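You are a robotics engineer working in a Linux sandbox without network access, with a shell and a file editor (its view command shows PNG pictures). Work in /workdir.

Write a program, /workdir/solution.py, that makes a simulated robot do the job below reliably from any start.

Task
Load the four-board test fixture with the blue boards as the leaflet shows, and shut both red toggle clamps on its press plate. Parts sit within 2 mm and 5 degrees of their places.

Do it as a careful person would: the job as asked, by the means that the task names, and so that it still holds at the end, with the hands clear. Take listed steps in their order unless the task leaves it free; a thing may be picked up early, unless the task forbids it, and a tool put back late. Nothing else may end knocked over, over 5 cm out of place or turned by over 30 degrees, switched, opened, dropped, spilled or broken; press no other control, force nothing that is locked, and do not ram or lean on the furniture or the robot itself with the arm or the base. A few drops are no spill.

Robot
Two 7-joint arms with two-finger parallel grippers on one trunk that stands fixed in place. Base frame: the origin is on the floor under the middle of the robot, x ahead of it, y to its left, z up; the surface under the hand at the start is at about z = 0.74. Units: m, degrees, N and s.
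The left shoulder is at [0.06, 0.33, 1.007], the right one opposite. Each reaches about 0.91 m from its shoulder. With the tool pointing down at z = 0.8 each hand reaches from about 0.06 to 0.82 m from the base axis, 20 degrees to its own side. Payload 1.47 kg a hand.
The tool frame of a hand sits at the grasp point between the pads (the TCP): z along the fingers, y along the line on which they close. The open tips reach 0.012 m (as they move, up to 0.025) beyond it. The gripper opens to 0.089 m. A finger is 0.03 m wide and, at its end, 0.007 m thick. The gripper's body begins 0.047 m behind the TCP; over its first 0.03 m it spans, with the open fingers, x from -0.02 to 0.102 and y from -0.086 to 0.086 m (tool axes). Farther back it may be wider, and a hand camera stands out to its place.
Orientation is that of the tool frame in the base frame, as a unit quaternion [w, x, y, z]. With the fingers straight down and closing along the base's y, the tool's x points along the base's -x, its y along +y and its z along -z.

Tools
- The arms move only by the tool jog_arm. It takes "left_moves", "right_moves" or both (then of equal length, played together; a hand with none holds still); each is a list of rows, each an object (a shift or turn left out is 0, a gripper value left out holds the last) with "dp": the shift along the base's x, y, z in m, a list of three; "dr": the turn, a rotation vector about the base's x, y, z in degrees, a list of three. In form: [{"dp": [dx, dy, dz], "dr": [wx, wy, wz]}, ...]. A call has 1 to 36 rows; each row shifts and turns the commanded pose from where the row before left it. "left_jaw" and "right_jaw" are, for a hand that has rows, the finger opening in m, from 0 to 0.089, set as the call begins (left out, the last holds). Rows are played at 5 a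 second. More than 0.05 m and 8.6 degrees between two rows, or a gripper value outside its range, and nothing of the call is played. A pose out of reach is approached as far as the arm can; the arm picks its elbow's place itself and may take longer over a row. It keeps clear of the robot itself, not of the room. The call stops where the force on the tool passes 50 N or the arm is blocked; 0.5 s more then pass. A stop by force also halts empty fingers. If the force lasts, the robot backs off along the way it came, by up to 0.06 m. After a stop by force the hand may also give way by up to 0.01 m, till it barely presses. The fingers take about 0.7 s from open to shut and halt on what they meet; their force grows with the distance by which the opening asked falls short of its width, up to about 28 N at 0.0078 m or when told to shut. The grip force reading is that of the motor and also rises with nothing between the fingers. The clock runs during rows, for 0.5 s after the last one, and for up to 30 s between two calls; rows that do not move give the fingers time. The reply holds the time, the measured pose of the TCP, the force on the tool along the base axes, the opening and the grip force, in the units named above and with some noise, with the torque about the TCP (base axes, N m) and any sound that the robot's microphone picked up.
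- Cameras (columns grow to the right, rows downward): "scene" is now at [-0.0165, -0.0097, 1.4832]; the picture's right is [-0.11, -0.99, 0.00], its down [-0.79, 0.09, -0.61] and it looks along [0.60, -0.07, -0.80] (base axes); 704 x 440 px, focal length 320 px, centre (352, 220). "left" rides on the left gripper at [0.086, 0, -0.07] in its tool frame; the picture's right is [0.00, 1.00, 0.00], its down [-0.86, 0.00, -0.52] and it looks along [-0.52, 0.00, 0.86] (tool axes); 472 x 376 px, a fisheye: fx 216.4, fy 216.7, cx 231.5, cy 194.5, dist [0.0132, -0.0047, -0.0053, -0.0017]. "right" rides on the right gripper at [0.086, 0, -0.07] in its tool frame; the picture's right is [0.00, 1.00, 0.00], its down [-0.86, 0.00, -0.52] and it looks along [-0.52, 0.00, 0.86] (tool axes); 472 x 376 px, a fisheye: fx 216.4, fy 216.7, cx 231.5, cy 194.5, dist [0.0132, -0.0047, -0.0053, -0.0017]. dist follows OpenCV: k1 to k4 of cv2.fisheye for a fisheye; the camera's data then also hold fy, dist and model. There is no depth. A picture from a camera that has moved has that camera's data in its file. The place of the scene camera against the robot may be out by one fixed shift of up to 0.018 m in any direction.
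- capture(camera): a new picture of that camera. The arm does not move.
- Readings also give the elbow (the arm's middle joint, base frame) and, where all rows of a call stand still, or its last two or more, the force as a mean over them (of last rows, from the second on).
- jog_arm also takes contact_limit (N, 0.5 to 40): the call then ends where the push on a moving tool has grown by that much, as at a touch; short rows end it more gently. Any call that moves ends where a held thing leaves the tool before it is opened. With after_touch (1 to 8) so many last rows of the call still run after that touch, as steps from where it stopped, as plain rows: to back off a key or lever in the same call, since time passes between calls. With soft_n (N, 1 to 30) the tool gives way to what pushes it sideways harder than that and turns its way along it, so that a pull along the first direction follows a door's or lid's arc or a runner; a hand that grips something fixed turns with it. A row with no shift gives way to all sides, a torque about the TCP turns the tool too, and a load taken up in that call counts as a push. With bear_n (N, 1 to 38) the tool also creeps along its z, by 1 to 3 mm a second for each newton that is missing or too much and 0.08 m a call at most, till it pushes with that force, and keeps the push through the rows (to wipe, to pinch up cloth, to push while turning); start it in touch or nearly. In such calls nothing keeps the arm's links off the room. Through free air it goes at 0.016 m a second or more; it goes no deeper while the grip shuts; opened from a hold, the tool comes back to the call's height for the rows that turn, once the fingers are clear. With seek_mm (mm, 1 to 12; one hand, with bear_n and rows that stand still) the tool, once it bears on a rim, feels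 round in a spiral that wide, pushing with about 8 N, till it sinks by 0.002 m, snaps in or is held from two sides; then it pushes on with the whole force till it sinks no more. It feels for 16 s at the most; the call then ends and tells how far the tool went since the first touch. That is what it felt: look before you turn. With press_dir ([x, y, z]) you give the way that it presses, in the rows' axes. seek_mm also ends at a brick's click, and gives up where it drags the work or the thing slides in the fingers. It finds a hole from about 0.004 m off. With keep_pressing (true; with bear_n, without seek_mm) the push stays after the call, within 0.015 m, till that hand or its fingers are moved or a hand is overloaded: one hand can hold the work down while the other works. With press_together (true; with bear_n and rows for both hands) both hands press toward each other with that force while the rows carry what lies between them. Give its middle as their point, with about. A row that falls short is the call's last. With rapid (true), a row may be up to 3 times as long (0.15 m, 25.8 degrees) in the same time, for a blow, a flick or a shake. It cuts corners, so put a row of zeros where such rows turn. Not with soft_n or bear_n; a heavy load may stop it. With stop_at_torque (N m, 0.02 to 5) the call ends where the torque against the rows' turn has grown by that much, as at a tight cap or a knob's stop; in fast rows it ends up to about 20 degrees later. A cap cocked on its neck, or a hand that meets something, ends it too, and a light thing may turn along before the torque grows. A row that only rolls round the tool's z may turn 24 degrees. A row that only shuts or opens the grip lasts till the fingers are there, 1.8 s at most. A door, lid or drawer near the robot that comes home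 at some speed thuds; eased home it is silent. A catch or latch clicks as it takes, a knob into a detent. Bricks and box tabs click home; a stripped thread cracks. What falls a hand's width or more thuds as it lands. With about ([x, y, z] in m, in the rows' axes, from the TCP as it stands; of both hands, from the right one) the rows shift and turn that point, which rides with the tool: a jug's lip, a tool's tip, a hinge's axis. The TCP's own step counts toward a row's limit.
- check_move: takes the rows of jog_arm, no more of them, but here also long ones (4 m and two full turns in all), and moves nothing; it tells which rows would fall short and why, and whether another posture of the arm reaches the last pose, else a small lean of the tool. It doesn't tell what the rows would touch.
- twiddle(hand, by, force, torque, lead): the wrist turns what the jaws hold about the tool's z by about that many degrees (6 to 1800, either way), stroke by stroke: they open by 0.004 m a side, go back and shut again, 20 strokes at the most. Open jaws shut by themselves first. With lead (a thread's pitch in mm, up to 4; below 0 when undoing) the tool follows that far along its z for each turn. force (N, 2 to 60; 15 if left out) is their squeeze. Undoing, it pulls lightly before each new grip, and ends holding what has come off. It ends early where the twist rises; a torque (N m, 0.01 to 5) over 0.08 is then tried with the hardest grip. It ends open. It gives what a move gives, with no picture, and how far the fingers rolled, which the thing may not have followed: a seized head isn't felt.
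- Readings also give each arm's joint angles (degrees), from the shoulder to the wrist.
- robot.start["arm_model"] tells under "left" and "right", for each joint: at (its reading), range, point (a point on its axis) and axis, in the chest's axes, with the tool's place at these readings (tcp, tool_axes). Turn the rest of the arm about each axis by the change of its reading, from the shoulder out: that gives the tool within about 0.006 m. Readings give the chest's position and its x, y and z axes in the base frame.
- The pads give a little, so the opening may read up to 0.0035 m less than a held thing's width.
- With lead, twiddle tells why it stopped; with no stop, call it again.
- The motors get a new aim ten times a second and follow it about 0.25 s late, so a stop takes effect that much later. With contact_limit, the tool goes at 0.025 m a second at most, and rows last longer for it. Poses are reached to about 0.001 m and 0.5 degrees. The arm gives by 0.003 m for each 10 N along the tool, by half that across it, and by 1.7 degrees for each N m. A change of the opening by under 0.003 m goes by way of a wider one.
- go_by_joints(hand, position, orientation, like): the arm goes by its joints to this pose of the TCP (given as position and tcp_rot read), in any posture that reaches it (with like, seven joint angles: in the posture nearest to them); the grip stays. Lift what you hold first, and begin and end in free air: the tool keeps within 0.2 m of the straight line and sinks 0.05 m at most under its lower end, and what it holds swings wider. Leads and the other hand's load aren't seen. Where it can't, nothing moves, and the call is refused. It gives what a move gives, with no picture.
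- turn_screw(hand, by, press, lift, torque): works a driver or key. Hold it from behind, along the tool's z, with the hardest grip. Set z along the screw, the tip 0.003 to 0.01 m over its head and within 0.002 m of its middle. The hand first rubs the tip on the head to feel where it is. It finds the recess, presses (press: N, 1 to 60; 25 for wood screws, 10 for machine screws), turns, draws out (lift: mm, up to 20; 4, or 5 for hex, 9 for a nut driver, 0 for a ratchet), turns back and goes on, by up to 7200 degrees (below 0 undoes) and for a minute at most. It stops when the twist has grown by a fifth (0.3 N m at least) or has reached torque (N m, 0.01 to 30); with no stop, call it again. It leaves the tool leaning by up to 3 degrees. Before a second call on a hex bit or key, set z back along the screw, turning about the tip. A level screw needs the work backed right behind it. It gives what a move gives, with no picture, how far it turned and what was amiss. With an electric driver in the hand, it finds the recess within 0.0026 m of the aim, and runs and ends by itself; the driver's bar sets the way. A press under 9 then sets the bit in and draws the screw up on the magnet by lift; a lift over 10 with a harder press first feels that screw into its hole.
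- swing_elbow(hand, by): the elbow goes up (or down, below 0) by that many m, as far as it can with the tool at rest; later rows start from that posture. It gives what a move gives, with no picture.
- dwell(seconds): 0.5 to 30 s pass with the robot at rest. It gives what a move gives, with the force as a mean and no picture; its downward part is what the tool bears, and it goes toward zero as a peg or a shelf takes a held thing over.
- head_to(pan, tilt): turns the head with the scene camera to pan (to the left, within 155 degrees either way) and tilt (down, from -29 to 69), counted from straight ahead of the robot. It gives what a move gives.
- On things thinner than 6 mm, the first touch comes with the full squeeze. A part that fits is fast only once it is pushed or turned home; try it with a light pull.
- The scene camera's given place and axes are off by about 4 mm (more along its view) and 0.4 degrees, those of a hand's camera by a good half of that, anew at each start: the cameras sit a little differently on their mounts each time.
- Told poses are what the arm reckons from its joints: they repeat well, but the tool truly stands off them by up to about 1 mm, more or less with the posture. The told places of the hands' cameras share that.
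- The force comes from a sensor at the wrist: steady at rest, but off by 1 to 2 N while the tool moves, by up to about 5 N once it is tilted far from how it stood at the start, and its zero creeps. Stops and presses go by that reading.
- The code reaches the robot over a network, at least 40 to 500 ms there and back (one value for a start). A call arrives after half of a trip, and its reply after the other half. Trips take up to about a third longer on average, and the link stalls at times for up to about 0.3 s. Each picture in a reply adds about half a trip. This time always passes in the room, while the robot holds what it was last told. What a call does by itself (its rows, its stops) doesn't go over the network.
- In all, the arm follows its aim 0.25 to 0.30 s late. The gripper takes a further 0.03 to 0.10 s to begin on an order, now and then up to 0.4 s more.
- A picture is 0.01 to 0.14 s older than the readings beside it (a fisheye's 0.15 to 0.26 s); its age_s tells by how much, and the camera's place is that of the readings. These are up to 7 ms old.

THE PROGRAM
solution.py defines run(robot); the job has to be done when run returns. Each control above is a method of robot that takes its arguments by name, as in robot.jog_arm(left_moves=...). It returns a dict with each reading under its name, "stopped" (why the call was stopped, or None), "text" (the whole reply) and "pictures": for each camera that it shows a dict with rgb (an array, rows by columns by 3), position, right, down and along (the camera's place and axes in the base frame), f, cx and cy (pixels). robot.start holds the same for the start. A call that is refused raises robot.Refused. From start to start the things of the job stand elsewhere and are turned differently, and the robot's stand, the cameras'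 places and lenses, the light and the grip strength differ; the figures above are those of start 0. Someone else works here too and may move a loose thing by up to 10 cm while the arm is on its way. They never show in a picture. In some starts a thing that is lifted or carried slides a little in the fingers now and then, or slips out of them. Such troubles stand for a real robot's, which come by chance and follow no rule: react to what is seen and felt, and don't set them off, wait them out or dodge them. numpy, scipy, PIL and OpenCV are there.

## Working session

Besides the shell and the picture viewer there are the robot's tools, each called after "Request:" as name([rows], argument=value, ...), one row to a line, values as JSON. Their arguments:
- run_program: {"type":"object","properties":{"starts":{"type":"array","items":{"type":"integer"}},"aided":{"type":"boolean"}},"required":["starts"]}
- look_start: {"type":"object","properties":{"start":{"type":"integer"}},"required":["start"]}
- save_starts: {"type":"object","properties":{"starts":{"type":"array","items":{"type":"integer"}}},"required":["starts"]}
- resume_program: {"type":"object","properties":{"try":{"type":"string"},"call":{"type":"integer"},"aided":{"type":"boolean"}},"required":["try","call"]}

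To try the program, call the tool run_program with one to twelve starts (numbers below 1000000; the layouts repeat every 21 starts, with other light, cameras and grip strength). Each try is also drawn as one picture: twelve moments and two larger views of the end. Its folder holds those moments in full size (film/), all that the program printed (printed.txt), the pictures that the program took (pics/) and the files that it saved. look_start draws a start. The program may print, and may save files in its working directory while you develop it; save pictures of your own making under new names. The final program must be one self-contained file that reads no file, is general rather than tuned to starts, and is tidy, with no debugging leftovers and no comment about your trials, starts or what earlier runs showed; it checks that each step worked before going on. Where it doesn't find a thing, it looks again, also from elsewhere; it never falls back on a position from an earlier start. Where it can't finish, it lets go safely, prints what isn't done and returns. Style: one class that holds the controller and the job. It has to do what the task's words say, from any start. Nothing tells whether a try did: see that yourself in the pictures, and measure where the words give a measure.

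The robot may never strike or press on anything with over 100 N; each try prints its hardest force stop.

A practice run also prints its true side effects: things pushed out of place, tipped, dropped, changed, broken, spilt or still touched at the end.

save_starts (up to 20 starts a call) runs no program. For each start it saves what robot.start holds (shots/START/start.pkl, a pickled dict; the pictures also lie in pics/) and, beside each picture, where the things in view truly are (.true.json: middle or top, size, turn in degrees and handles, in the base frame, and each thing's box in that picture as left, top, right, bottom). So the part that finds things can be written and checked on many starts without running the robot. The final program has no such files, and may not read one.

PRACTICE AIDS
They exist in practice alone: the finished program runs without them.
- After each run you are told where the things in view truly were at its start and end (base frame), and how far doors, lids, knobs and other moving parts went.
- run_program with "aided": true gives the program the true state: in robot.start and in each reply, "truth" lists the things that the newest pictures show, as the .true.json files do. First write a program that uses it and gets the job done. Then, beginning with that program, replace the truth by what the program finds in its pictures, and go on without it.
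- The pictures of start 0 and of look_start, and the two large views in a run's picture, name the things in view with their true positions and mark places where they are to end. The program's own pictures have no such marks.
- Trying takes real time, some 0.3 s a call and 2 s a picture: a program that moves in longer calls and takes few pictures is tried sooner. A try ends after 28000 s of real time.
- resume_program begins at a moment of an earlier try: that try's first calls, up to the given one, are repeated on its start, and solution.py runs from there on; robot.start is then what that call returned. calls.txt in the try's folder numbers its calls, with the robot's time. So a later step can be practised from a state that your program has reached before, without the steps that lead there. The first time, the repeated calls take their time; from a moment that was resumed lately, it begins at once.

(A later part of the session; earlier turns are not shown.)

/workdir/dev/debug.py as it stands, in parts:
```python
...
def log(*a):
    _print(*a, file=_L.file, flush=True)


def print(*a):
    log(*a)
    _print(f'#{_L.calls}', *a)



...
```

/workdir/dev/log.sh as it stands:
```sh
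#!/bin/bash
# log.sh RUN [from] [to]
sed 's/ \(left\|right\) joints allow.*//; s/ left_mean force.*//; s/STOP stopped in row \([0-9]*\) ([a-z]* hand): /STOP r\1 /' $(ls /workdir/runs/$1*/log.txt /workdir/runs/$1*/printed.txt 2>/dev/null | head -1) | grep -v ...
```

Request:
run_program(starts=[108,109,110,111,112,113,114,115,116,117,118,119])

```text
start 108: the program ran to its end; ended at 498 s after 219 calls; force stops 0; side effects: none; picture: runs/021_start108/film.png
truly, at the start (base frame, m): guide post middle [0.758, -0.325, 0.78], turned 90.0 degrees; guide post middle [0.758, -0.375, 0.78], turned 90.0 degrees; probe nest middle [0.558, 0.302, 0.752], turned 18.0 degrees; timer board middle [0.493, 0.047, 0.758], turned -89.0 degrees; timer board middle [0.4, -0.263, 0.749], turned -28.0 degrees; timer board middle [0.404, -0.103, 0.749], turned -155.0 degrees; timer board middle [0.381, 0.043, 0.749], turned 40.0 degrees; press plate middle [0.58, -0.431, 0.772], turned -75.0 degrees; second clamp bar middle [0.638, -0.188, 0.871], turned to 88.0 degrees (shut 0.0, open 88.0); first clamp bar middle [0.638, 0.088, 0.871], turned to 88.0 degrees (shut 0.0, open 88.0); first toggle clamp middle [0.638, 0.128, 0.854], turned to 58.0 degrees (shut 0.0, open 58.0); second toggle clamp middle [0.638, -0.227, 0.854], turned to 58.0 degrees (shut 0.0, open 58.0)
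truly, at the end (base frame, m): guide post middle [0.69, 0.056, 0.801], turned 147.0 degrees; guide post middle [0.69, -0.155, 0.8], turned 32.0 degrees; probe nest middle [0.637, -0.049, 0.794], turned -90.0 degrees; timer board middle [0.606, -0.101, 0.802], turned -90.0 degrees; timer board middle [0.668, -0.102, 0.802], turned -90.0 degrees; timer board middle [0.606, 0.003, 0.802], turned -90.0 degrees; timer board middle [0.668, 0.003, 0.802], turned -90.0 degrees; press plate middle [0.639, -0.05, 0.819], turned -90.0 degrees; second toggle clamp middle [0.638, -0.185, 0.877], turned to -0.0 degrees (shut 0.0, open 58.0); second clamp bar middle [0.638, -0.163, 0.835], turned to 0.0 degrees (shut 0.0, open 88.0); first toggle clamp middle [0.638, 0.085, 0.877], turned to -0.0 degrees (shut 0.0, open 58.0)
truly, parts that move: second clamp bar turns from 0 (shut) to 88 (open) degrees: 88 at the start, 0 to 88 on the way, 0 at the end; first clamp bar turns from 0 (shut) to 88 (open) degrees: 88 at the start, 0 to 88 on the way, 0 at the end; first toggle clamp turns from 0 (shut) to 58 (open) degrees: 58 at the start, -0 to 58 on the way, -0 at the end; second toggle clamp turns from 0 (shut) to 58 (open) degrees: 58 at the start, -0 to 58 on the way, -0 at the end
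#55 Trouble: the guide post slipped out of the fingers.
#114 Trouble: the probe nest was not seen to sit right.
#219 The fixture is loaded and both clamps are shut.
#219 cpu 39.939334688

start 109: the program ran to its end; ended at 398 s after 182 calls; force stops 0; side effects: none; picture: runs/021_start109/film.png
truly, at the start (base frame, m): guide post middle [0.758, -0.325, 0.78], turned 90.0 degrees; guide post middle [0.758, -0.375, 0.78], turned 90.0 degrees; probe nest middle [0.588, 0.299, 0.752], turned 147.0 degrees; timer board middle [0.489, 0.007, 0.758], turned -92.0 degrees; timer board middle [0.318, -0.091, 0.749], turned -91.0 degrees; timer board middle [0.482, -0.079, 0.758], turned -15.0 degrees; timer board middle [0.668, -0.293, 0.749], turned 10.0 degrees; press plate middle [0.597, -0.453, 0.772], turned 170.0 degrees; second toggle clamp middle [0.638, -0.227, 0.854], turned to 58.0 degrees (shut 0.0, open 58.0); second clamp bar middle [0.638, -0.188, 0.871], turned to 88.0 degrees (shut 0.0, open 88.0); first clamp bar middle [0.638, 0.088, 0.871], turned to 88.0 degrees (shut 0.0, open 88.0); first toggle clamp middle [0.638, 0.128, 0.854], turned to 58.0 degrees (shut 0.0, open 58.0)
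truly, at the end (base frame, m): guide post middle [0.69, 0.056, 0.8], turned 147.0 degrees; probe nest middle [0.637, -0.05, 0.794], turned -90.0 degrees; timer board middle [0.606, -0.102, 0.802], turned -90.0 degrees; timer board middle [0.606, 0.002, 0.802], turned -90.0 degrees; timer board middle [0.668, 0.003, 0.802], turned -90.0 degrees; timer board middle [0.668, -0.102, 0.802], turned -90.0 degrees; press plate middle [0.639, -0.049, 0.819], turned -90.0 degrees; second toggle clamp middle [0.638, -0.185, 0.877], turned to -0.0 degrees (shut 0.0, open 58.0); second clamp bar middle [0.638, -0.163, 0.835], turned to 0.0 degrees (shut 0.0, open 88.0); first toggle clamp middle [0.638, 0.085, 0.877], turned to -0.0 degrees (shut 0.0, open 58.0)
truly, parts that move: second toggle clamp turns from 0 (shut) to 58 (open) degrees: 58 at the start, -0 to 58 on the way, -0 at the end; second clamp bar turns from 0 (shut) to 88 (open) degrees: 88 at the start, 0 to 88 on the way, 0 at the end; first clamp bar turns from 0 (shut) to 88 (open) degrees: 88 at the start, 0 to 88 on the way, 0 at the end; first toggle clamp turns from 0 (shut) to 58 (open) degrees: 58 at the start, -0 to 58 on the way, -0 at the end
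#72 Trouble: the probe nest was not seen to sit right.
#182 The fixture is loaded and both clamps are shut.
#182 cpu 33.378074679

start 110: the program ran to its end; ended at 490 s after 191 calls; force stops 0; side effects: none; picture: runs/021_start110/film.png
truly, at the start (base frame, m): guide post middle [0.808, -0.325, 0.78], turned 90.0 degrees; guide post middle [0.808, -0.375, 0.78], turned 90.0 degrees; probe nest middle [0.638, 0.334, 0.752], turned 131.0 degrees; timer board middle [0.458, -0.075, 0.749], turned 83.0 degrees; timer board middle [0.428, 0.061, 0.749], turned -18.0 degrees; timer board middle [0.55, -0.09, 0.758], turned -179.0 degrees; timer board middle [0.454, -0.224, 0.749], turned 144.0 degrees; press plate middle [0.608, -0.401, 0.772], turned 159.0 degrees; first clamp bar middle [0.688, 0.088, 0.871], turned to 88.0 degrees (shut 0.0, open 88.0); first toggle clamp middle [0.688, 0.128, 0.854], turned to 58.0 degrees (shut 0.0, open 58.0); second clamp bar middle [0.688, -0.188, 0.871], turned to 88.0 degrees (shut 0.0, open 88.0); second toggle clamp middle [0.688, -0.227, 0.854], turned to 58.0 degrees (shut 0.0, open 58.0)
truly, at the end (base frame, m): guide post middle [0.74, 0.057, 0.8], turned 105.0 degrees; probe nest middle [0.689, -0.05, 0.794], turned -90.0 degrees; timer board middle [0.72, 0.002, 0.802], turned -90.0 degrees; timer board middle [0.657, -0.101, 0.802], turned -91.0 degrees; timer board middle [0.657, 0.002, 0.802], turned -90.0 degrees; timer board middle [0.719, -0.102, 0.802], turned -90.0 degrees; press plate middle [0.688, -0.05, 0.819], turned -90.0 degrees; second toggle clamp middle [0.688, -0.185, 0.877], turned to -0.0 degrees (shut 0.0, open 58.0)
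truly, parts that move: first clamp bar turns from 0 (shut) to 88 (open) degrees: 88 at the start, 0 to 88 on the way, 0 at the end; first toggle clamp turns from 0 (shut) to 58 (open) degrees: 58 at the start, -0 to 58 on the way, -0 at the end; second clamp bar turns from 0 (shut) to 88 (open) degrees: 88 at the start, 0 to 88 on the way, 0 at the end; second toggle clamp turns from 0 (shut) to 58 (open) degrees: 58 at the start, -0 to 58 on the way, -0 at the end
#66 Trouble: the probe nest slipped out of the fingers.
#73 Trouble: the probe nest slipped out of the fingers.
#191 The fixture is loaded and both clamps are shut.
#191 cpu 43.956873139

start 111: the program ran to its end; ended at 406 s after 181 calls; force stops 0; side effects: none; picture: runs/021_start111/film.png
truly, at the start (base frame, m): guide post middle [0.808, -0.325, 0.78], turned 90.0 degrees; guide post middle [0.808, -0.375, 0.78], turned 90.0 degrees; probe nest middle [0.661, 0.3, 0.752], turned -42.0 degrees; timer board middle [0.456, 0.066, 0.749], turned -20.0 degrees; timer board middle [0.561, -0.108, 0.757], turned -111.0 degrees; timer board middle [0.44, -0.066, 0.749], turned -161.0 degrees; timer board middle [0.506, -0.236, 0.754], turned -173.0 degrees; press plate middle [0.535, -0.384, 0.772], turned 7.0 degrees; first clamp bar middle [0.688, 0.088, 0.871], turned to 88.0 degrees (shut 0.0, open 88.0); first toggle clamp middle [0.688, 0.128, 0.854], turned to 58.0 degrees (shut 0.0, open 58.0); second clamp bar middle [0.688, -0.188, 0.871], turned to 88.0 degrees (shut 0.0, open 88.0); second toggle clamp middle [0.688, -0.227, 0.854], turned to 58.0 degrees (shut 0.0, open 58.0)
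truly, at the end (base frame, m): guide post middle [0.74, 0.056, 0.8], turned 135.0 degrees; probe nest middle [0.689, -0.049, 0.794], turned -90.0 degrees; timer board middle [0.658, 0.003, 0.802], turned -90.0 degrees; timer board middle [0.72, 0.003, 0.802], turned -90.0 degrees; timer board middle [0.657, -0.101, 0.802], turned -90.0 degrees; timer board middle [0.719, -0.101, 0.802], turned -90.0 degrees; press plate middle [0.688, -0.05, 0.819], turned -90.0 degrees; second toggle clamp middle [0.688, -0.185, 0.877], turned to -0.0 degrees (shut 0.0, open 58.0)
truly, parts that move: first clamp bar turns from 0 (shut) to 88 (open) degrees: 88 at the start, 0 to 88 on the way, 0 at the end; first toggle clamp turns from 0 (shut) to 58 (open) degrees: 58 at the start, -0 to 58 on the way, -0 at the end; second clamp bar turns from 0 (shut) to 88 (open) degrees: 88 at the start, 0 to 88 on the way, 0 at the end; second toggle clamp turns from 0 (shut) to 58 (open) degrees: 58 at the start, -0 to 58 on the way, -0 at the end
#181 The fixture is loaded and both clamps are shut.
#181 cpu 32.384795132

start 112: the program ran to its end; ended at 1293 s after 547 calls; force stops 0; side effects: none; picture: runs/021_start112/film.png
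truly, at the start (base frame, m): guide post middle [0.758, -0.325, 0.78], turned 90.0 degrees; guide post middle [0.758, -0.375, 0.78], turned 90.0 degrees; probe nest middle [0.669, 0.32, 0.752], turned -173.0 degrees; timer board middle [0.345, -0.063, 0.749], turned -176.0 degrees; timer board middle [0.382, 0.027, 0.749], turned 107.0 degrees; timer board middle [0.491, -0.078, 0.758], turned 32.0 degrees; timer board middle [0.404, -0.16, 0.749], turned -86.0 degrees; press plate middle [0.548, -0.435, 0.772], turned -157.0 degrees; first clamp bar middle [0.638, 0.088, 0.871], turned to 88.0 degrees (shut 0.0, open 88.0); first toggle clamp middle [0.638, 0.127, 0.854], turned to 58.0 degrees (shut 0.0, open 58.0); second clamp bar middle [0.638, -0.188, 0.871], turned to 88.0 degrees (shut 0.0, open 88.0); second toggle clamp middle [0.638, -0.227, 0.854], turned to 58.0 degrees (shut 0.0, open 58.0)
truly, at the end (base frame, m): guide post middle [0.69, 0.056, 0.801], turned 104.0 degrees; guide post middle [0.69, -0.156, 0.8], turned 59.0 degrees; probe nest middle [0.637, -0.049, 0.794], turned -90.0 degrees; timer board middle [0.606, -0.101, 0.802], turned -90.0 degrees; timer board middle [0.668, -0.101, 0.802], turned -90.0 degrees; timer board middle [0.606, 0.003, 0.802], turned -90.0 degrees; timer board middle [0.668, 0.003, 0.802], turned -90.0 degrees; press plate middle [0.548, -0.435, 0.772], turned -157.0 degrees; second toggle clamp middle [0.638, -0.227, 0.854], turned to 58.0 degrees (shut 0.0, open 58.0); second clamp bar middle [0.638, -0.188, 0.871], turned to 88.0 degrees (shut 0.0, open 88.0); first toggle clamp middle [0.638, 0.127, 0.854], turned to 58.0 degrees (shut 0.0, open 58.0); first clamp bar middle [0.638, 0.088, 0.871],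 turned to 88.0 degrees (shut 0.0, open 88.0)
truly, parts that move: first clamp bar turns from 0 (shut) to 88 (open) degrees: 88 at the start, 88 to 88 on the way, 88 at the end; first toggle clamp turns from 0 (shut) to 58 (open) degrees: 58 at the start, 58 to 58 on the way, 58 at the end; second clamp bar turns from 0 (shut) to 88 (open) degrees: 88 at the start, 88 to 88 on the way, 88 at the end; second toggle clamp turns from 0 (shut) to 58 (open) degrees: 58 at the start, 58 to 58 on the way, 58 at the end
#38 Trouble: the post holder does not show clearly.
#58 Trouble: the post holder does not show clearly.
#78 Trouble: the post holder does not show clearly.
#99 Trouble: the post holder does not show clearly.
#118 Trouble: the post holder does not show clearly.
#137 Trouble: the post holder does not show clearly.
#157 Trouble: the post holder does not show clearly.
#177 Trouble: the post holder does not show clearly.
#196 Trouble: the post holder does not show clearly.
#216 Trouble: the post holder does not show clearly.
#236 Trouble: the post holder does not show clearly.
#256 Trouble: the post holder does not show clearly.
#276 Trouble: the post holder does not show clearly.
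#295 Trouble: the post holder does not show clearly.
#315 Trouble: the post holder does not show clearly.
#335 Trouble: the post holder does not show clearly.
#354 Trouble: the post holder does not show clearly.
#373 Trouble: the post holder does not show clearly.
#393 Trouble: the post holder does not show clearly.
#546 Trouble: the board was not seen to sit right.
#547 Not done: board not in place; press plate not in place; left clamp not shut; right clamp not shut
#547 cpu 246.019540936

start 113: the program ran to its end; ended at 494 s after 215 calls; force stops 0; side effects: none; picture: runs/021_start113/film.png
truly, at the start (base frame, m): guide post middle [0.808, -0.325, 0.78], turned 90.0 degrees; guide post middle [0.808, -0.375, 0.78], turned 90.0 degrees; probe nest middle [0.685, 0.342, 0.752], turned -132.0 degrees; timer board middle [0.549, 0.062, 0.758], turned 21.0 degrees; timer board middle [0.47, -0.047, 0.749], turned 0.0 degrees; timer board middle [0.57, -0.175, 0.756], turned -109.0 degrees; timer board middle [0.486, -0.216, 0.75], turned 114.0 degrees; press plate middle [0.616, -0.442, 0.772], turned 72.0 degrees; first clamp bar middle [0.688, 0.088, 0.871], turned to 88.0 degrees (shut 0.0, open 88.0); first toggle clamp middle [0.688, 0.128, 0.854], turned to 58.0 degrees (shut 0.0, open 58.0); second clamp bar middle [0.688, -0.188, 0.871], turned to 88.0 degrees (shut 0.0, open 88.0); second toggle clamp middle [0.688, -0.227, 0.854], turned to 58.0 degrees (shut 0.0, open 58.0)
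truly, at the end (base frame, m): guide post middle [0.74, -0.156, 0.8], turned 90.0 degrees; guide post middle [0.74, 0.056, 0.8], turned 96.0 degrees; probe nest middle [0.688, -0.05, 0.794], turned -90.0 degrees; timer board middle [0.657, -0.101, 0.802], turned -91.0 degrees; timer board middle [0.657, 0.002, 0.802], turned -90.0 degrees; timer board middle [0.719, 0.002, 0.802], turned -91.0 degrees; timer board middle [0.718, -0.102, 0.802], turned -90.0 degrees; press plate middle [0.688, -0.05, 0.819], turned -90.0 degrees; second toggle clamp middle [0.688, -0.185, 0.877], turned to -0.0 degrees (shut 0.0, open 58.0)
truly, parts that move: first clamp bar turns from 0 (shut) to 88 (open) degrees: 88 at the start, 0 to 88 on the way, 0 at the end; first toggle clamp turns from 0 (shut) to 58 (open) degrees: 58 at the start, -0 to 58 on the way, -0 at the end; second clamp bar turns from 0 (shut) to 88 (open) degrees: 88 at the start, 0 to 88 on the way, 0 at the end; second toggle clamp turns from 0 (shut) to 58 (open) degrees: 58 at the start, -0 to 58 on the way, -0 at the end
#34 Trouble: the guide post slipped out of the fingers.
#215 The fixture is loaded and both clamps are shut.
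#215 cpu 44.737962355

start 114: the program ran to its end; ended at 534 s after 203 calls; force stops 0; side effects: none; picture: runs/021_start114/film.png
truly, at the start (base frame, m): guide post middle [0.808, -0.375, 0.78], turned 90.0 degrees; guide post middle [0.808, -0.425, 0.78], turned 90.0 degrees; probe nest middle [0.556, 0.28, 0.752], turned 132.0 degrees; timer board middle [0.475, 0.02, 0.749], turned 62.0 degrees; timer board middle [0.561, -0.241, 0.757], turned -127.0 degrees; timer board middle [0.428, -0.117, 0.749], turned 106.0 degrees; timer board middle [0.485, -0.333, 0.749], turned 159.0 degrees; press plate middle [0.668, -0.442, 0.772], turned 91.0 degrees; second clamp bar middle [0.688, -0.238, 0.871], turned to 88.0 degrees (shut 0.0, open 88.0); second toggle clamp middle [0.688, -0.277, 0.854], turned to 58.0 degrees (shut 0.0, open 58.0); first clamp bar middle [0.688, 0.038, 0.871], turned to 88.0 degrees (shut 0.0, open 88.0); first toggle clamp middle [0.688, 0.078, 0.854], turned to 58.0 degrees (shut 0.0, open 58.0)
truly, at the end (base frame, m): guide post middle [0.74, 0.006, 0.8], turned 150.0 degrees; probe nest middle [0.688, -0.1, 0.794], turned -90.0 degrees; timer board middle [0.657, -0.152, 0.802], turned -90.0 degrees; timer board middle [0.72, -0.049, 0.802], turned -90.0 degrees; timer board middle [0.657, -0.048, 0.802], turned -90.0 degrees; timer board middle [0.719, -0.152, 0.802], turned -90.0 degrees; press plate middle [0.688, -0.1, 0.819], turned -90.0 degrees; second toggle clamp middle [0.688, -0.235, 0.877], turned to -0.0 degrees (shut 0.0, open 58.0); second clamp bar middle [0.688, -0.213, 0.835], turned to 0.0 degrees (shut 0.0, open 88.0)
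truly, parts that move: second clamp bar turns from 0 (shut) to 88 (open) degrees: 88 at the start, 0 to 88 on the way, 0 at the end; second toggle clamp turns from 0 (shut) to 58 (open) degrees: 58 at the start, -0 to 58 on the way, -0 at the end; first clamp bar turns from 0 (shut) to 88 (open) degrees: 88 at the start, 0 to 88 on the way, 0 at the end; first toggle clamp turns from 0 (shut) to 58 (open) degrees: 58 at the start, -0 to 58 on the way, -0 at the end
#44 Trouble: the guide post slipped out of the fingers.
#203 The fixture is loaded and both clamps are shut.
#203 cpu 40.779981023

start 115: the program ran to its end; ended at 475 s after 222 calls; force stops 0; side effects: none; picture: runs/021_start115/film.png
truly, at the start (base frame, m): guide post middle [0.758, -0.175, 0.78], turned 90.0 degrees; guide post middle [0.758, -0.225, 0.78], turned 90.0 degrees; probe nest middle [0.679, 0.496, 0.752], turned -51.0 degrees; timer board middle [0.377, 0.184, 0.749], turned 159.0 degrees; timer board middle [0.476, 0.353, 0.749], turned -14.0 degrees; timer board middle [0.517, 0.047, 0.755], turned -90.0 degrees; timer board middle [0.475, 0.163, 0.757], turned 114.0 degrees; press plate middle [0.542, -0.226, 0.772], turned -29.0 degrees; second clamp bar middle [0.638, -0.038, 0.871], turned to 88.0 degrees (shut 0.0, open 88.0); second toggle clamp middle [0.638, -0.077, 0.854], turned to 58.0 degrees (shut 0.0, open 58.0); first toggle clamp middle [0.638, 0.278, 0.854], turned to 58.0 degrees (shut 0.0, open 58.0); first clamp bar middle [0.638, 0.238, 0.871], turned to 88.0 degrees (shut 0.0, open 88.0)
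truly, at the end (base frame, m): guide post middle [0.69, 0.206, 0.801], turned 89.0 degrees; probe nest middle [0.638, 0.1, 0.794], turned -90.0 degrees; timer board middle [0.607, 0.048, 0.802], turned -90.0 degrees; timer board middle [0.669, 0.152, 0.802], turned -90.0 degrees; timer board middle [0.607, 0.152, 0.802], turned -89.0 degrees; timer board middle [0.669, 0.048, 0.802], turned -90.0 degrees; press plate middle [0.638, 0.099, 0.819], turned -90.0 degrees; first toggle clamp middle [0.638, 0.235, 0.877], turned to -0.0 degrees (shut 0.0, open 58.0); first clamp bar middle [0.638, 0.213, 0.835], turned to 0.0 degrees (shut 0.0, open 88.0)
truly, parts that move: second clamp bar turns from 0 (shut) to 88 (open) degrees: 88 at the start, 0 to 88 on the way, 0 at the end; second toggle clamp turns from 0 (shut) to 58 (open) degrees: 58 at the start, -0 to 58 on the way, -0 at the end; first toggle clamp turns from 0 (shut) to 58 (open) degrees: 58 at the start, -0 to 58 on the way, -0 at the end; first clamp bar turns from 0 (shut) to 88 (open) degrees: 88 at the start, 0 to 88 on the way, 0 at the end
#222 The fixture is loaded and both clamps are shut.
#222 cpu 35.02286049

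start 116: the program ran to its end; ended at 481 s after 184 calls; force stops 0; side effects: none; picture: runs/021_start116/film.png
truly, at the start (base frame, m): guide post middle [0.758, -0.225, 0.78], turned 90.0 degrees; guide post middle [0.758, -0.275, 0.78], turned 90.0 degrees; probe nest middle [0.493, 0.437, 0.752], turned -87.0 degrees; timer board middle [0.376, 0.02, 0.749], turned 102.0 degrees; timer board middle [0.493, 0.226, 0.758], turned 128.0 degrees; timer board middle [0.674, -0.175, 0.749], turned 9.0 degrees; timer board middle [0.406, -0.084, 0.749], turned 166.0 degrees; press plate middle [0.42, -0.278, 0.772], turned 66.0 degrees; first clamp bar middle [0.638, 0.188, 0.871], turned to 88.0 degrees (shut 0.0, open 88.0); first toggle clamp middle [0.638, 0.228, 0.854], turned to 58.0 degrees (shut 0.0, open 58.0)
truly, at the end (base frame, m): guide post middle [0.69, 0.157, 0.801], turned 102.0 degrees; probe nest middle [0.637, 0.051, 0.794], turned -90.0 degrees; timer board middle [0.606, 0.103, 0.802], turned -90.0 degrees; timer board middle [0.668, -0.001, 0.802], turned -90.0 degrees; timer board middle [0.606, -0.002, 0.802], turned -90.0 degrees; timer board middle [0.669, 0.103, 0.802], turned -90.0 degrees; press plate middle [0.639, 0.05, 0.819], turned -90.0 degrees; first toggle clamp middle [0.638, 0.185, 0.877], turned to -0.0 degrees (shut 0.0, open 58.0); first clamp bar middle [0.638, 0.163, 0.835], turned to 0.0 degrees (shut 0.0, open 88.0); second toggle clamp middle [0.638, -0.085, 0.877], turned to -0.0 degrees (shut 0.0, open 58.0)
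truly, parts that move: first clamp bar turns from 0 (shut) to 88 (open) degrees: 88 at the start, 0 to 88 on the way, 0 at the end; first toggle clamp turns from 0 (shut) to 58 (open) degrees: 58 at the start, -0 to 58 on the way, -0 at the end; second toggle clamp turns from 0 (shut) to 58 (open) degrees: 58 at the start, -0 to 58 on the way, -0 at the end; second clamp bar turns from 0 (shut) to 88 (open) degrees: 88 at the start, 0 to 88 on the way, 0 at the end
#184 The fixture is loaded and both clamps are shut.
#184 cpu 42.938174147

start 117: the program ran to its end; ended at 446 s after 185 calls; force stops 0; side effects: none; picture: runs/021_start117/film.png
truly, at the start (base frame, m): guide post middle [0.758, -0.275, 0.78], turned 90.0 degrees; guide post middle [0.758, -0.325, 0.78], turned 90.0 degrees; probe nest middle [0.491, 0.325, 0.752], turned 149.0 degrees; timer board middle [0.413, 0.132, 0.749], turned 120.0 degrees; timer board middle [0.364, -0.061, 0.749], turned -76.0 degrees; timer board middle [0.497, 0.036, 0.758], turned -105.0 degrees; timer board middle [0.436, -0.072, 0.749], turned 91.0 degrees; press plate middle [0.562, -0.342, 0.772], turned -167.0 degrees; first clamp bar middle [0.638, 0.138, 0.871], turned to 88.0 degrees (shut 0.0, open 88.0); first toggle clamp middle [0.638, 0.177, 0.854], turned to 58.0 degrees (shut 0.0, open 58.0); second clamp bar middle [0.638, -0.138, 0.871], turned to 88.0 degrees (shut 0.0, open 88.0); second toggle clamp middle [0.638, -0.177, 0.854], turned to 58.0 degrees (shut 0.0, open 58.0)
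truly, at the end (base frame, m): guide post middle [0.69, 0.106, 0.801], turned 101.0 degrees; guide post middle [0.69, -0.106, 0.8], turned 78.0 degrees; probe nest middle [0.637, 0.0, 0.794], turned -90.0 degrees; timer board middle [0.668, -0.052, 0.802], turned -90.0 degrees; timer board middle [0.606, -0.051, 0.802], turned -90.0 degrees; timer board middle [0.668, 0.052, 0.802], turned -90.0 degrees; timer board middle [0.606, 0.053, 0.802], turned -90.0 degrees; press plate middle [0.638, 0.0, 0.819], turned -90.0 degrees; first toggle clamp middle [0.638, 0.135, 0.877], turned to -0.0 degrees (shut 0.0, open 58.0); second toggle clamp middle [0.638, -0.135, 0.877], turned to -0.0 degrees (shut 0.0, open 58.0); first clamp bar middle [0.638, 0.113, 0.835], turned to 0.0 degrees (shut 0.0, open 88.0); second clamp bar middle [0.638, -0.113, 0.835], turned to 0.0 degrees (shut 0.0, open 88.0)
truly, parts that move: first clamp bar turns from 0 (shut) to 88 (open) degrees: 88 at the start, 0 to 88 on the way, 0 at the end; first toggle clamp turns from 0 (shut) to 58 (open) degrees: 58 at the start, -0 to 58 on the way, -0 at the end; second clamp bar turns from 0 (shut) to 88 (open) degrees: 88 at the start, 0 to 88 on the way, 0 at the end; second toggle clamp turns from 0 (shut) to 58 (open) degrees: 58 at the start, -0 to 58 on the way, -0 at the end
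#83 Trouble: the probe nest was not seen to sit right.
#185 The fixture is loaded and both clamps are shut.
#185 cpu 39.10300105

start 118: the program ran to its end; ended at 498 s after 198 calls; force stops 0; side effects: none; picture: runs/021_start118/film.png
truly, at the start (base frame, m): guide post middle [0.758, -0.325, 0.78], turned 90.0 degrees; guide post middle [0.758, -0.375, 0.78], turned 90.0 degrees; probe nest middle [0.649, 0.328, 0.752], turned -10.0 degrees; timer board middle [0.369, -0.008, 0.749], turned 162.0 degrees; timer board middle [0.493, -0.137, 0.758], turned 11.0 degrees; timer board middle [0.462, -0.23, 0.755], turned -10.0 degrees; timer board middle [0.396, -0.151, 0.749], turned -89.0 degrees; press plate middle [0.542, -0.428, 0.772], turned 62.0 degrees; first clamp bar middle [0.638, 0.088, 0.871], turned to 88.0 degrees (shut 0.0, open 88.0); first toggle clamp middle [0.638, 0.128, 0.854], turned to 58.0 degrees (shut 0.0, open 58.0); second clamp bar middle [0.638, -0.188, 0.871], turned to 88.0 degrees (shut 0.0, open 88.0); second toggle clamp middle [0.638, -0.227, 0.854], turned to 58.0 degrees (shut 0.0, open 58.0); leaflet middle [0.86, -0.017, 0.873], turned -90.0 degrees
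truly, at the end (base frame, m): guide post middle [0.69, -0.156, 0.801], turned 15.0 degrees; guide post middle [0.69, 0.056, 0.801], turned 150.0 degrees; probe nest middle [0.638, -0.05, 0.794], turned -90.0 degrees; timer board middle [0.668, 0.002, 0.802], turned -90.0 degrees; timer board middle [0.607, -0.102, 0.802], turned -90.0 degrees; timer board middle [0.668, -0.102, 0.802], turned -90.0 degrees; timer board middle [0.607, 0.002, 0.802], turned -90.0 degrees; press plate middle [0.638, -0.05, 0.819], turned -90.0 degrees; second toggle clamp middle [0.638, -0.185, 0.877], turned to -0.0 degrees (shut 0.0, open 58.0); second clamp bar middle [0.638, -0.163, 0.835], turned to 0.0 degrees (shut 0.0, open 88.0); first toggle clamp middle [0.638, 0.085, 0.877], turned to -0.0 degrees (shut 0.0, open 58.0)
truly, parts that move: first clamp bar turns from 0 (shut) to 88 (open) degrees: 88 at the start, 0 to 88 on the way, 0 at the end; first toggle clamp turns from 0 (shut) to 58 (open) degrees: 58 at the start, -0 to 58 on the way, -0 at the end; second clamp bar turns from 0 (shut) to 88 (open) degrees: 88 at the start, 0 to 88 on the way, 0 at the end; second toggle clamp turns from 0 (shut) to 58 (open) degrees: 58 at the start, -0 to 58 on the way, -0 at the end
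#61 Trouble: the probe nest slipped out of the fingers.
#130 Trouble: the board slipped out of the fingers.
#157 Trouble: the press plate is no longer where it was.
#198 The fixture is loaded and both clamps are shut.
#198 cpu 49.949432116

start 119: the program ran to its end; ended at 467 s after 198 calls; force stops 0; side effects: none; picture: runs/021_start119/film.png
truly, at the start (base frame, m): guide post middle [0.808, -0.225, 0.78], turned 90.0 degrees; guide post middle [0.808, -0.275, 0.78], turned 90.0 degrees; probe nest middle [0.667, 0.375, 0.752], turned 93.0 degrees; timer board middle [0.543, 0.2, 0.758], turned -90.0 degrees; timer board middle [0.41, -0.005, 0.749], turned 149.0 degrees; timer board middle [0.549, 0.052, 0.758], turned 47.0 degrees; timer board middle [0.526, -0.088, 0.757], turned 77.0 degrees; press plate middle [0.559, -0.271, 0.772], turned -29.0 degrees; second clamp bar middle [0.688, -0.088, 0.871], turned to 88.0 degrees (shut 0.0, open 88.0); second toggle clamp middle [0.688, -0.127, 0.854], turned to 58.0 degrees (shut 0.0, open 58.0); first clamp bar middle [0.688, 0.188, 0.871], turned to 88.0 degrees (shut 0.0, open 88.0); first toggle clamp middle [0.688, 0.227, 0.854], turned to 58.0 degrees (shut 0.0, open 58.0)
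truly, at the end (base frame, m): guide post middle [0.74, 0.156, 0.801], turned 101.0 degrees; probe nest middle [0.687, 0.051, 0.794], turned -90.0 degrees; timer board middle [0.719, -0.001, 0.802], turned -90.0 degrees; timer board middle [0.656, 0.103, 0.802], turned -90.0 degrees; timer board middle [0.656, -0.001, 0.802], turned -90.0 degrees; timer board middle [0.718, 0.103, 0.802], turned -90.0 degrees; press plate middle [0.689, 0.049, 0.819], turned -90.0 degrees; first toggle clamp middle [0.688, 0.185, 0.877], turned to -0.0 degrees (shut 0.0, open 58.0)
truly, parts that move: second clamp bar turns from 0 (shut) to 88 (open) degrees: 88 at the start, 0 to 88 on the way, 0 at the end; second toggle clamp turns from 0 (shut) to 58 (open) degrees: 58 at the start, -0 to 58 on the way, -0 at the end; first clamp bar turns from 0 (shut) to 88 (open) degrees: 88 at the start, 0 to 88 on the way, 0 at the end; first toggle clamp turns from 0 (shut) to 58 (open) degrees: 58 at the start, -0 to 58 on the way, -0 at the end
#135 Trouble: the board slipped out of the fingers.
#198 The fixture is loaded and both clamps are shut.
#198 cpu 39.544665348
```

```bash
cd /workdir && W=170 dev/log.sh 021_start112 20 62 | grep -v 'jog\|hea' | head -80; cat dev/ov.py; grep -n '^def ' dev/lib.py
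```

```text
 #20 t59.8 go_ r r0 {'hand': 'right'} -> [ 340.4 -350. 1060. ] w88.8 F[-0.1, -0.2, -0.3]
 #21 picture v8 scene
 #23 picture v9 left
 #25 picture v10 left
 #28 picture v11 right
 fit post holder v[11] q1.00 n32 [ 758.2 -350.9 739.9] yaw 90.83 lean 0.01 moved [23.1 -7.2 -0.1] [ 0. -0. 0.8]
 #30 picture v12 right
 #32 picture v13 right
 fit post holder v[13] q0.69 n25 [ 286.3 -677.6 741. ] yaw 3.89 lean 0.06 moved [ 3.4 -28.1 1. ] [ 0. -0.1 -2.1]
 fit post holder v[13] q0.69 n45 [495.7 75. 796.3] yaw -94.36 lean 46.47 moved [42.8 2.5 25.3] [-5.5 -4.4 -3.2]
 fit post holder v[13] q0.72 n47 [496.2 79.2 795.1] yaw -95.70 lean 52.95 moved [9.1 0.9 3.2] [ 0.3 1.5 -0.3]
 fit post holder v[13] q0.80 n56 [498.4 75.4 797.6] yaw -96.75 lean 56.92 moved [17.8 2.6 -2.2] [ 4. -0.1 0.4]
== search press plate (call 32)
== search board (call 32)
 #34 picture v14 right
 #36 picture v15 right
 #38 picture v16 right
 fit post holder v[14, 15, 16] q0.13 n24 [509.9 63.2 798.1] yaw -96.42 lean 56.92 moved [ 6.4 11.4 -10.5] [0. 0. 0.2]
Trouble: the post holder does not show clearly.
== search post holder (call 38)
 #40 picture v17 scene
 #42 picture v18 left
 #44 picture v19 left
 #47 picture v20 right
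 fit post holder v[20] q1.00 n31 [ 758.3 -350.8 739.7] yaw 90.91 lean 0.01 moved [23.2 -7.3 -0.3] [ 0. -0. 0.9]
 #49 picture v21 right
 fit post holder v[21] q0.47 n27 [ 898.5 -678.5 740. ] yaw 127.01 lean 0.00 moved [-24.5 9.8 0. ] [-0. -0. 1.]
 fit post holder v[21] q1.00 n39 [ 759.2 -349.8 739.6] yaw 89.96 lean 0.02 moved [18.2 -5.2 -0.4] [ 0. -0. -0.]
 #51 picture v22 right
 fit post holder v[22] q0.42 n13 [ 373.4 -675.6 740.8] yaw 17.48 lean 0.02 moved [-32.2 -22.8 0.8] [ 0. -0. -0.5]
 fit post holder v[22] q0.67 n44 [333.3 -59.6 745.9] yaw -175.18 lean 13.44 moved [10.6 -0.8 3.5] [-1.1 -7.4 4.5]
 fit post holder v[22] q0.68 n44 [333.1 -59.1 746. ] yaw -174.92 lean 12.12 moved [-2.5 -0.4 12.1] [-1.7 -0.1 0.3]
 fit post holder v[22] q0.67 n44 [333.1 -59. 746.2] yaw -174.92 lean 11.81 moved [-2.5 -0.4 12.1] [-0.3 -0.1 0. ]
 #53 picture v23 right
 #56 picture v24 right
 #58 picture v25 right
 fit post holder v[23, 24, 25] q0.37 n62 [345.7 -59.5 745.6] yaw -175.26 lean 12.12 moved [-12.3 1.1 -2.5] [ 0. -0. -0.3]
Trouble: the post holder does not show clearly.
== search post holder (call 58)
 #60 picture v26 scene
 #62 picture v27 left
exec(open('/workdir/dev/lib.py').read())
a=sys.argv[1:]; run,sc,cols=a[0],float(a[1]),int(a[2])
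save([overlay(run,int(n),sc)[:int(330*sc)] for n in a[3:]],cols)
6:def getview(n,hand,mount=np.eye(4)):
10:def draw(model,frame,view,sc=3,crop=True,reach=1.5,blockers=(),im=None):
20:def show(f): return f'{np.round(f[:3,3]*1e3,1)} yaw {heading(f):.2f} lean {lean(f):.2f}'
21:def wire(view,boxes,sc=2,im=None,col=(0,255,255)):
30:def truth(s):
36:def rv(run,n):
39:def rfits(run): return pickle.load(open(glob.glob(f'/workdir/runs/{run}{"" if "start" in run else "*"}/fits.pkl')[0],'rb'))
40:def overlay(run,n,sc=2):
46:def loader(run,n,start=0,hand=None):
```

```bash
cd /workdir && cat dev/lib.py; cat > dev/t40.py <<'E'
import glob,re,numpy as np
rows=[]
for f in sorted(glob.glob('/workdir/runs/0[12]*/log.txt')):
    fx=None
    for l in open(f):
        m=re.match(r'\s+fit (.+?) v\[(.*?)\] q([\d.]+) n(\d+) \[\s*([-\d.]+)\s+([-\d.]+)\s+([-\d.]+)\s*\] yaw ([-\d.]+) lean ([\d.]+)',l)
        if not m: continue
        p=np.array(m.group(5,6,7),float); q=float(m.group(3)); n=int(m.group(4))
        if m.group(1)=='fixture' and q>0.8: fx=p
        if m.group(1)=='post holder' and fx is not None and ',' not in m.group(2):
            true=np.linalg.norm(p[:2]-fx[:2]-(120,-300))<8
            rows.append((true,q,n,float(m.group(9)),f.split('/')[-2],m.group(2)))
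t=[r for r in rows if r[0]]; fl=[r for r in rows if not r[0] and r[3]<2]
print(len(t),len(fl))
print('true',sorted((r[2],r[1]) for r in t))
print('false',sorted(((r[1],r[2]) for r in fl),reverse=True)[:40])
E
python dev/t40.py
```

```text
import sys,pickle,glob,os,time,json; sys.path.insert(0,'/workdir/dev')
for _f in sorted(glob.glob('/workdir/src/*.py')): exec(compile(open(_f).read(),_f,'exec'))
from cam import save,grid
from base import qmat
np.set_printoptions(precision=4,suppress=True,linewidth=170)
def getview(n,hand,mount=np.eye(4)):
    p=pickle.load(open('runs/'+n+'.pkl','rb')); r=p['reading']
    tool=pose(r[hand+'_position'],qmat(r[hand+'_tcp_rot']))
    v=make_view(p,mount,placed(tool,finger_boxes(r[hand+'_grip_width'])+PALM,0.003)); v.raw=p['rgb']; v.tool=tool; return v
def draw(model,frame,view,sc=3,crop=True,reach=1.5,blockers=(),im=None):
    m=match_edges(model,frame,view,reach,blockers); px=project(view,apply(frame,m.points)); miss=((px-m.pixels)*m.across).sum(1)
    if im is None: im=cv2.resize((255*np.clip(view.rgb*0.5,0,1)**0.8).astype(np.uint8),None,fx=sc,fy=sc,interpolation=cv2.INTER_CUBIC)
    for p,s,d in zip(px,m.strength,miss):
        c=(0,255,0) if s>0.2 and abs(d)<0.8 else (255,255,0) if s>0.2 else (255,0,0)
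        cv2.circle(im,tuple(int(round(((a+.5)*sc-.5)*16)) for a in p),14,c,-1,cv2.LINE_AA,4)
    if crop and len(px):
        g=10 if crop is True else crop
        lo=np.maximum((px.min(0)-g)*sc,0).astype(int); hi=((px.max(0)+g)*sc).astype(int); im=im[lo[1]:hi[1],lo[0]:hi[0]]
    return im
def show(f): return f'{np.round(f[:3,3]*1e3,1)} yaw {heading(f):.2f} lean {lean(f):.2f}'
def wire(view,boxes,sc=2,im=None,col=(0,255,255)):
    if im is None: im=cv2.resize((255*np.clip(view.rgb*0.5,0,1)**0.8).astype(np.uint8),None,fx=sc,fy=sc,interpolation=cv2.INTER_CUBIC)
    for m,h in boxes:
        for i,a in enumerate(CORNERS):
            for b in CORNERS[i+1:]:
                if (a!=b).sum()==1:
                    P=apply(m,(a+np.linspace(0,1,20)[:,None]*(b-a))*h); P=P[apply(inverse(view.frame),P)[:,2]>0.02]
                    if len(P)>1: cv2.polylines(im,[np.clip(((project(view,P)+.5)*sc-.5)*16,-1e6,1e6).astype(np.int32)],False,col,1,cv2.LINE_AA,4)
    return im
def truth(s):
    th={}
    for c in ['scene','left','right']:
        for t in json.load(open(f'/workdir/shots/{s}/pics/000_{c}.true.json'))['things']: th[(t['name'],tuple(t['centre']))]=t
    return list(th.values())
MODELS={m.name:m for m in (FIXTURE,LEAFLET,HOLDER,POST,NEST,BOARD,PLATE,LEVER)}
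def rv(run,n):
    d=pickle.load(open(glob.glob(f'/workdir/runs/{run}{"" if "start" in run else "*"}/v{n:03d}.pkl')[0],'rb'))
    v=make_view(d['picture'],d['mount'],d['blockers']); v.raw=d['picture']['rgb']; v.d=d; v.tool=d['tool']; return v
def rfits(run): return pickle.load(open(glob.glob(f'/workdir/runs/{run}{"" if "start" in run else "*"}/fits.pkl')[0],'rb'))
def overlay(run,n,sc=2):
    v=rv(run,n); im=cv2.resize((255*np.clip(v.rgb*0.5,0,1)**0.8).astype(np.uint8),None,fx=sc,fy=sc,interpolation=cv2.INTER_CUBIC)
    for name,ns,fr,q,bl in rfits(run):
        if ns==[n]: im=draw(MODELS[name],fr,v,sc,False,blockers=bl,im=im)
    cv2.putText(im,str(n),(5,25),0,.8,(255,255,0),2)
    return im
def loader(run,n,start=0,hand=None):
    """A FixtureLoader in the state of saved view n."""
    v=rv(run,n); st=pickle.load(open(f'/workdir/shots/{start}/start.pkl','rb'))
    L=FixtureLoader(SimpleNamespace(start=st)); L.fixture=v.d['fixture']; L.hand=hand or v.d['camera']
    L.things=[SimpleNamespace(model=MODELS[m],frame=f,seat=s) for m,f,s in v.d['things']]
    L.tools={h:PARKING[h] for h in HANDS}
    if v.tool is not None: L.tools[v.d['camera']]=v.tool
    L.tool=lambda hand=None: L.tools[hand or L.hand]
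    return L,v
214 50
true [(24, 0.69), (25, 1.0), (26, 1.0), (27, 1.0), (31, 1.0), (31, 1.0), (31, 1.0), (32, 0.82), (32, 1.0), (32, 1.0), (32, 1.0), (32, 1.0), (32, 1.0), (32, 1.0), (32, 1.0), (32, 1.0), (32, 1.0), (32, 1.0), (32, 1.0), (32, 1.0), (33, 0.97), (33, 1.0), (33, 1.0), (34, 0.63), (34, 0.97), (36, 0.97), (36, 1.0), (36, 1.0), (38, 0.66), (38, 0.86), (38, 0.88), (38, 0.95), (38, 1.0), (38, 1.0), (38, 1.0), (39, 0.89), (39, 0.95), (39, 0.97), (39, 1.0), (39, 1.0), (40, 0.89), (40, 0.91), (41, 0.89), (41, 1.0), (41, 1.0), (42, 0.98), (42, 1.0), (42, 1.0), (42, 1.0), (43, 0.74), (43, 0.9), (43, 1.0), (43, 1.0), (44, 0.81), (44, 0.86), (44, 0.98), (44, 0.98), (45, 0.82), (45, 0.87), (46, 0.88), (46, 0.92), (46, 0.98), (48, 0.8), (48, 0.94), (48, 0.94), (48, 1.0), (49, 0.89), (50, 0.86), (50, 0.86), (50, 0.89), (50, 0.93), (50, 0.94), (51, 0.88), (51, 0.89), (51, 0.93), (51, 0.96), (51, 1.0), (51, 1.0), (51, 1.0), (52, 0.88), (52, 0.93), (52, 0.95), (52, 0.95), (52, 0.95), (52, 0.95), (52, 0.95), (52, 1.0), (53, 0.93), (53, 0.95), (53, 0.95), (53, 0.95), (53, 0.95), (53, 0.96), (53, 0.98), (53, 0.98), (53, 0.98), (53, 0.98), (53, 1.0), (54, 0.9), (54, 0.9), (54, 0.96), (54, 0.96), (54, 0.96), (54, 0.98), (54, 0.98), (54, 0.98), (54, 1.0), (54, 1.0), (54, 1.0), (54, 1.0), (54, 1.0), (54, 1.0), (54, 1.0), (54, 1.0), (54, 1.0), (54, 1.0), (54, 1.0), (54, 1.0), (54, 1.0), (54, 1.0), (54, 1.0), (54, 1.0), (54, 1.0), (54, 1.0), (54, 1.0), (54, 1.0), (54, 1.0), (54, 1.0), (54, 1.0), (54, 1.0), (54, 1.0), (54, 1.0), (54, 1.0), (54, 1.0), (54, 1.0), (54, 1.0), (54, 1.0), (54, 1.0), (54, 1.0), (54, 1.0), (54, 1.0), (54, 1.0), (54, 1.0), (54, 1.0), (54, 1.0), (54, 1.0), (54, 1.0), (54, 1.0), (54, 1.0), (54, 1.0), (54, 1.0), (54, 1.0), (55, 0.95), (55, 0.98), (55, 0.98), (55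, 0.98), (55, 1.0), (55, 1.0), (55, 1.0), (55, 1.0), (55, 1.0), (55, 1.0), (55, 1.0), (55, 1.0), (55, 1.0), (55, 1.0), (55, 1.0), (55, 1.0), (55, 1.0), (55, 1.0), (55, 1.0), (55, 1.0), (55, 1.0), (55, 1.0), (55, 1.0), (55, 1.0), (55, 1.0), (55, 1.0), (55, 1.0), (55, 1.0), (55, 1.0), (56, 0.93), (56, 0.95), (56, 0.95), (56, 1.0), (56, 1.0), (56, 1.0), (56, 1.0), (56, 1.0), (56, 1.0), (57, 0.93), (57, 0.95), (57, 0.97), (57, 0.98), (57, 0.98), (57, 0.98), (57, 0.98), (57, 1.0), (57, 1.0), (57, 1.0), (58, 0.97), (58, 0.98), (58, 1.0), (58, 1.0), (59, 0.98), (59, 0.98), (59, 0.98), (59, 0.98), (59, 1.0), (60, 1.0), (60, 1.0), (60, 1.0), (60, 1.0), (61, 1.0)]
false [(1.0, 16), (1.0, 16), (1.0, 16), (1.0, 16), (0.82, 27), (0.79, 27), (0.78, 43), (0.78, 28), (0.76, 29), (0.75, 27), (0.75, 27), (0.71, 25), (0.69, 31), (0.69, 25), (0.69, 25), (0.63, 31), (0.63, 22), (0.62, 39), (0.54, 21), (0.53, 33), (0.53, 28), (0.52, 15), (0.5, 23), (0.49, 22), (0.47, 27), (0.47, 27), (0.44, 28), (0.44, 21), (0.44, 11), (0.42, 14), (0.42, 13), (0.42, 13), (0.41, 23), (0.41, 18), (0.39, 26), (0.39, 25), (0.33, 10), (0.33, 10), (0.2, 5), (0.14, 5)]
```

```bash
cd /workdir && for r in 021_start108 021_start109 021_start117 021_start112; do echo "== $r"; grep -n -B14 -A8 'not seen to sit right' runs/$r/log.txt | grep -v '    plan\| off ' | sed 's/ \(left\|right\) joints allow.*//; s/ j\[[-0-9 ]*\]//; s/  */ /g' | cut -c1-170; done
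```

```text
== 021_start108
241- #109 t274.8 jog l r2 {'contact_limit': 8} -> [635.2 -49.6 888.1] w12.2 F[0.1, -0.3, -3.4]
243- #110 t280.2 jog l r24 {'contact_limit': 6} -> [636.9 -49.6 820.3] w12.2 F[3.0, 0.1, -2.8]
245- #111 picture v36 left
246- fit probe nest v[36] q0.86 n251 [636.3 -48.5 781.9] yaw -90.02 lean 0.10 moved [ 0.1 -0.4 -0.5] [ 0.1 -0.1 -0. ]
247-== release (call 111)
248- #112 t281.9 jog l r2 {'left_jaw': 0.022} -> [635.3 -49.6 819.5] w21.8 F[0.1, 0.0, -0.1]
250- #113 t283.5 jog l r5 {} -> [635. -50.3 864.2] w21.8 F[0.0, 0.1, -0.1]
252- #114 picture v37 left
253- fit probe nest v[37] q0.93 n309 [636.4 -48.4 781.7] yaw -89.99 lean 0.16 moved [-0. 0.1 -0.2] [-0. -0. 0.]
254- fit fixture v[37] q0.53 n70 [634.1 -48.9 782.1] yaw -90.00 lean 0.02 moved [-0.2 -3.4 0.1] [-0. 0. -0.]
255:Trouble: the probe nest was not seen to sit right.
256-== inspect (call 114)
257- #115 t286.1 jog l r7 {'left_jaw': 0.089} -> [626.4 -22. 908.6] w88.3 F[0.6, 0.3, -0.1]
259- #116 picture v38 left
260- fit probe nest v[38] q0.94 n344 [636.3 -48.8 781.4] yaw -90.07 lean 0.11 moved [ 0.4 -0.1 -0.4] [ 0.2 -0. -0.1]
261- fit fixture v[38] q0.99 n139 [637.4 -49. 781.7] yaw -90.04 lean 0.05 moved [-0.1 -0.1 -0.3] [-0. 0. -0.1]
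262-== install board (call 116)
== 021_start109
164- #67 t170.9 jog l r2 {'contact_limit': 8} -> [635. -50.3 886.3] w12.1 F[0.4, 0.5, -3.0]
166- #68 t176.3 jog l r24 {'contact_limit': 6} -> [636.4 -49.5 818.2] w12.1 F[2.7, 0.2, -0.9]
168- #69 picture v22 left
169- fit probe nest v[22] q0.89 n248 [636.7 -49.4 782.3] yaw -89.46 lean 0.10 moved [-0.1 -0.4 -0.2] [ 0. 0.2 -0. ]
170-== release (call 69)
171- #70 t177.8 jog l r2 {'left_jaw': 0.022} -> [635.1 -51.2 818.5] w21.5 F[-0.2, -0.2, 3.1]
173- #71 t179.4 jog l r5 {} -> [634.8 -50. 862.3] w21.5 F[0.2, 0.4, 0.3]
175- #72 picture v23 left
176- fit probe nest v[23] q0.93 n308 [636.9 -49.4 781.8] yaw -89.45 lean 0.16 moved [ 0.1 0.2 -0.6] [-0. 0.1 0. ]
177- fit fixture v[23] q0.58 n65 [634.7 -49.1 782. ] yaw -89.51 lean 0.02 moved [-0.6 -3.2 0. ] [-0. 0. 0.]
178:Trouble: the probe nest was not seen to sit right.
179-== inspect (call 72)
180- #73 t181.8 jog l r7 {'left_jaw': 0.089} -> [626.2 -23.4 908.9] w88.9 F[0.2, 0.4, 0.3]
182- #74 picture v24 left
183- fit probe nest v[24] q0.93 n341 [636.9 -49.3 782.3] yaw -89.48 lean 0.13 moved [-0.1 0.1 0.5] [-0.1 -0.1 -0. ]
184- fit fixture v[24] q0.84 n119 [638. -49.3 782.6] yaw -89.55 lean 0.01 moved [-0.3 0.1 0.6] [-0. 0. -0.]
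185-== install board (call 74)
== 021_start117
186- #78 t207.6 jog l r2 {'contact_limit': 8} -> [636.3 -0.2 885.5] w12.0 F[0.1, 0.2, -3.2]
188- #79 t213.2 jog l r24 {'contact_limit': 6} -> [636.6 0.6 817.8] w12.0 F[3.5, -0.1, -2.4]
190- #80 picture v25 left
191- fit probe nest v[25] q0.88 n247 [636.7 1. 781.7] yaw -90.04 lean 0.10 moved [-0.1 0.1 -0.4] [-0.2 0. -0. ]
192-== release (call 80)
193- #81 t215.6 jog l r2 {'left_jaw': 0.022} -> [636.6 0.7 817.8] w21.6 F[-0.2, 0.2, 0.2]
195- #82 t217.4 jog l r5 {} -> [635.6 -0.1 861.6] w21.6 F[-0.1, 0.3, 0.0]
197- #83 picture v26 left
198- fit probe nest v[26] q0.89 n295 [636.7 0.9 781.7] yaw -90.06 lean 0.11 moved [ 0.1 0. -0. ] [-0. -0. -0.]
199- fit fixture v[26] q0.52 n68 [635. 0.1 782.1] yaw -90.05 lean 0.01 moved [ 0. -2.7 0.1] [0. 0. 0.]
200:Trouble: the probe nest was not seen to sit right.
201-== inspect (call 83)
202- #84 t220.3 jog l r7 {'left_jaw': 0.089} -> [653.6 9.2 910.2] w88.4 F[0.1, 0.4, -0.1]
204- #85 picture v27 left
205- fit probe nest v[27] q0.98 n353 [636.8 0.9 781.3] yaw -90.08 lean 0.16 moved [ 0. 0.1 -0.4] [ 0.1 -0. -0. ]
206- fit fixture v[27] q0.98 n131 [637.7 0.9 782.1] yaw -90.11 lean 0.04 moved [-0.7 0. 0.1] [ 0. -0. -0.1]
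207-== install board (call 85)
== 021_start112
1176- #541 t1283.7 jog r r2 {'contact_limit': 8} -> [665.9 1.2 841.8] w16.0 F[0.6, 0.1, -0.8]
1178- #542 t1285.6 jog r r5 {'contact_limit': 6} -> [666.2 1.2 831.7] w16.0 F[-0.6, -0.4, 2.6]
1180- #543 picture v227 right
1181- fit board v[227] q0.84 n73 [667.5 3.7 794.3] yaw -89.78 lean 1.24 moved [0.8 0.1 1.1] [ 1.4 -0.7 0.1]
1182-== release (call 543)
1183- #544 t1287.2 jog r r2 {'right_jaw': 0.028} -> [666.3 0.7 829.6] w28.0 F[0.7, -0.3, -0.5]
1185- #545 t1288.8 jog r r5 {} -> [666.3 0.9 875.3] w28.0 F[0.4, 0.4, -0.3]
1187- #546 picture v228 right
1188- fit board v[228] q0.82 n154 [666.9 2.5 793.4] yaw -89.90 lean 0.15 moved [ 1.1 -0.6 -0.9] [-1.2 0.7 -0.1]
1189- fit probe nest v[228] q0.79 n103 [636.1 -48.5 780.8] yaw -90.00 lean 0.10 moved [-1.5 -0.2 -0. ] [-0. -0. 0.1]
1190:Trouble: the board was not seen to sit right.
1191- #547 t1293.2 jog r r17 {'right_jaw': 0.089} -> [ 340.6 -349.9 1059.3] w88.8 F[0.3, -0.2, -0.5]
1193-Not done: board not in place; press plate not in place; left clamp not shut; right clamp not shut
1194-cpu 246.019540936
```

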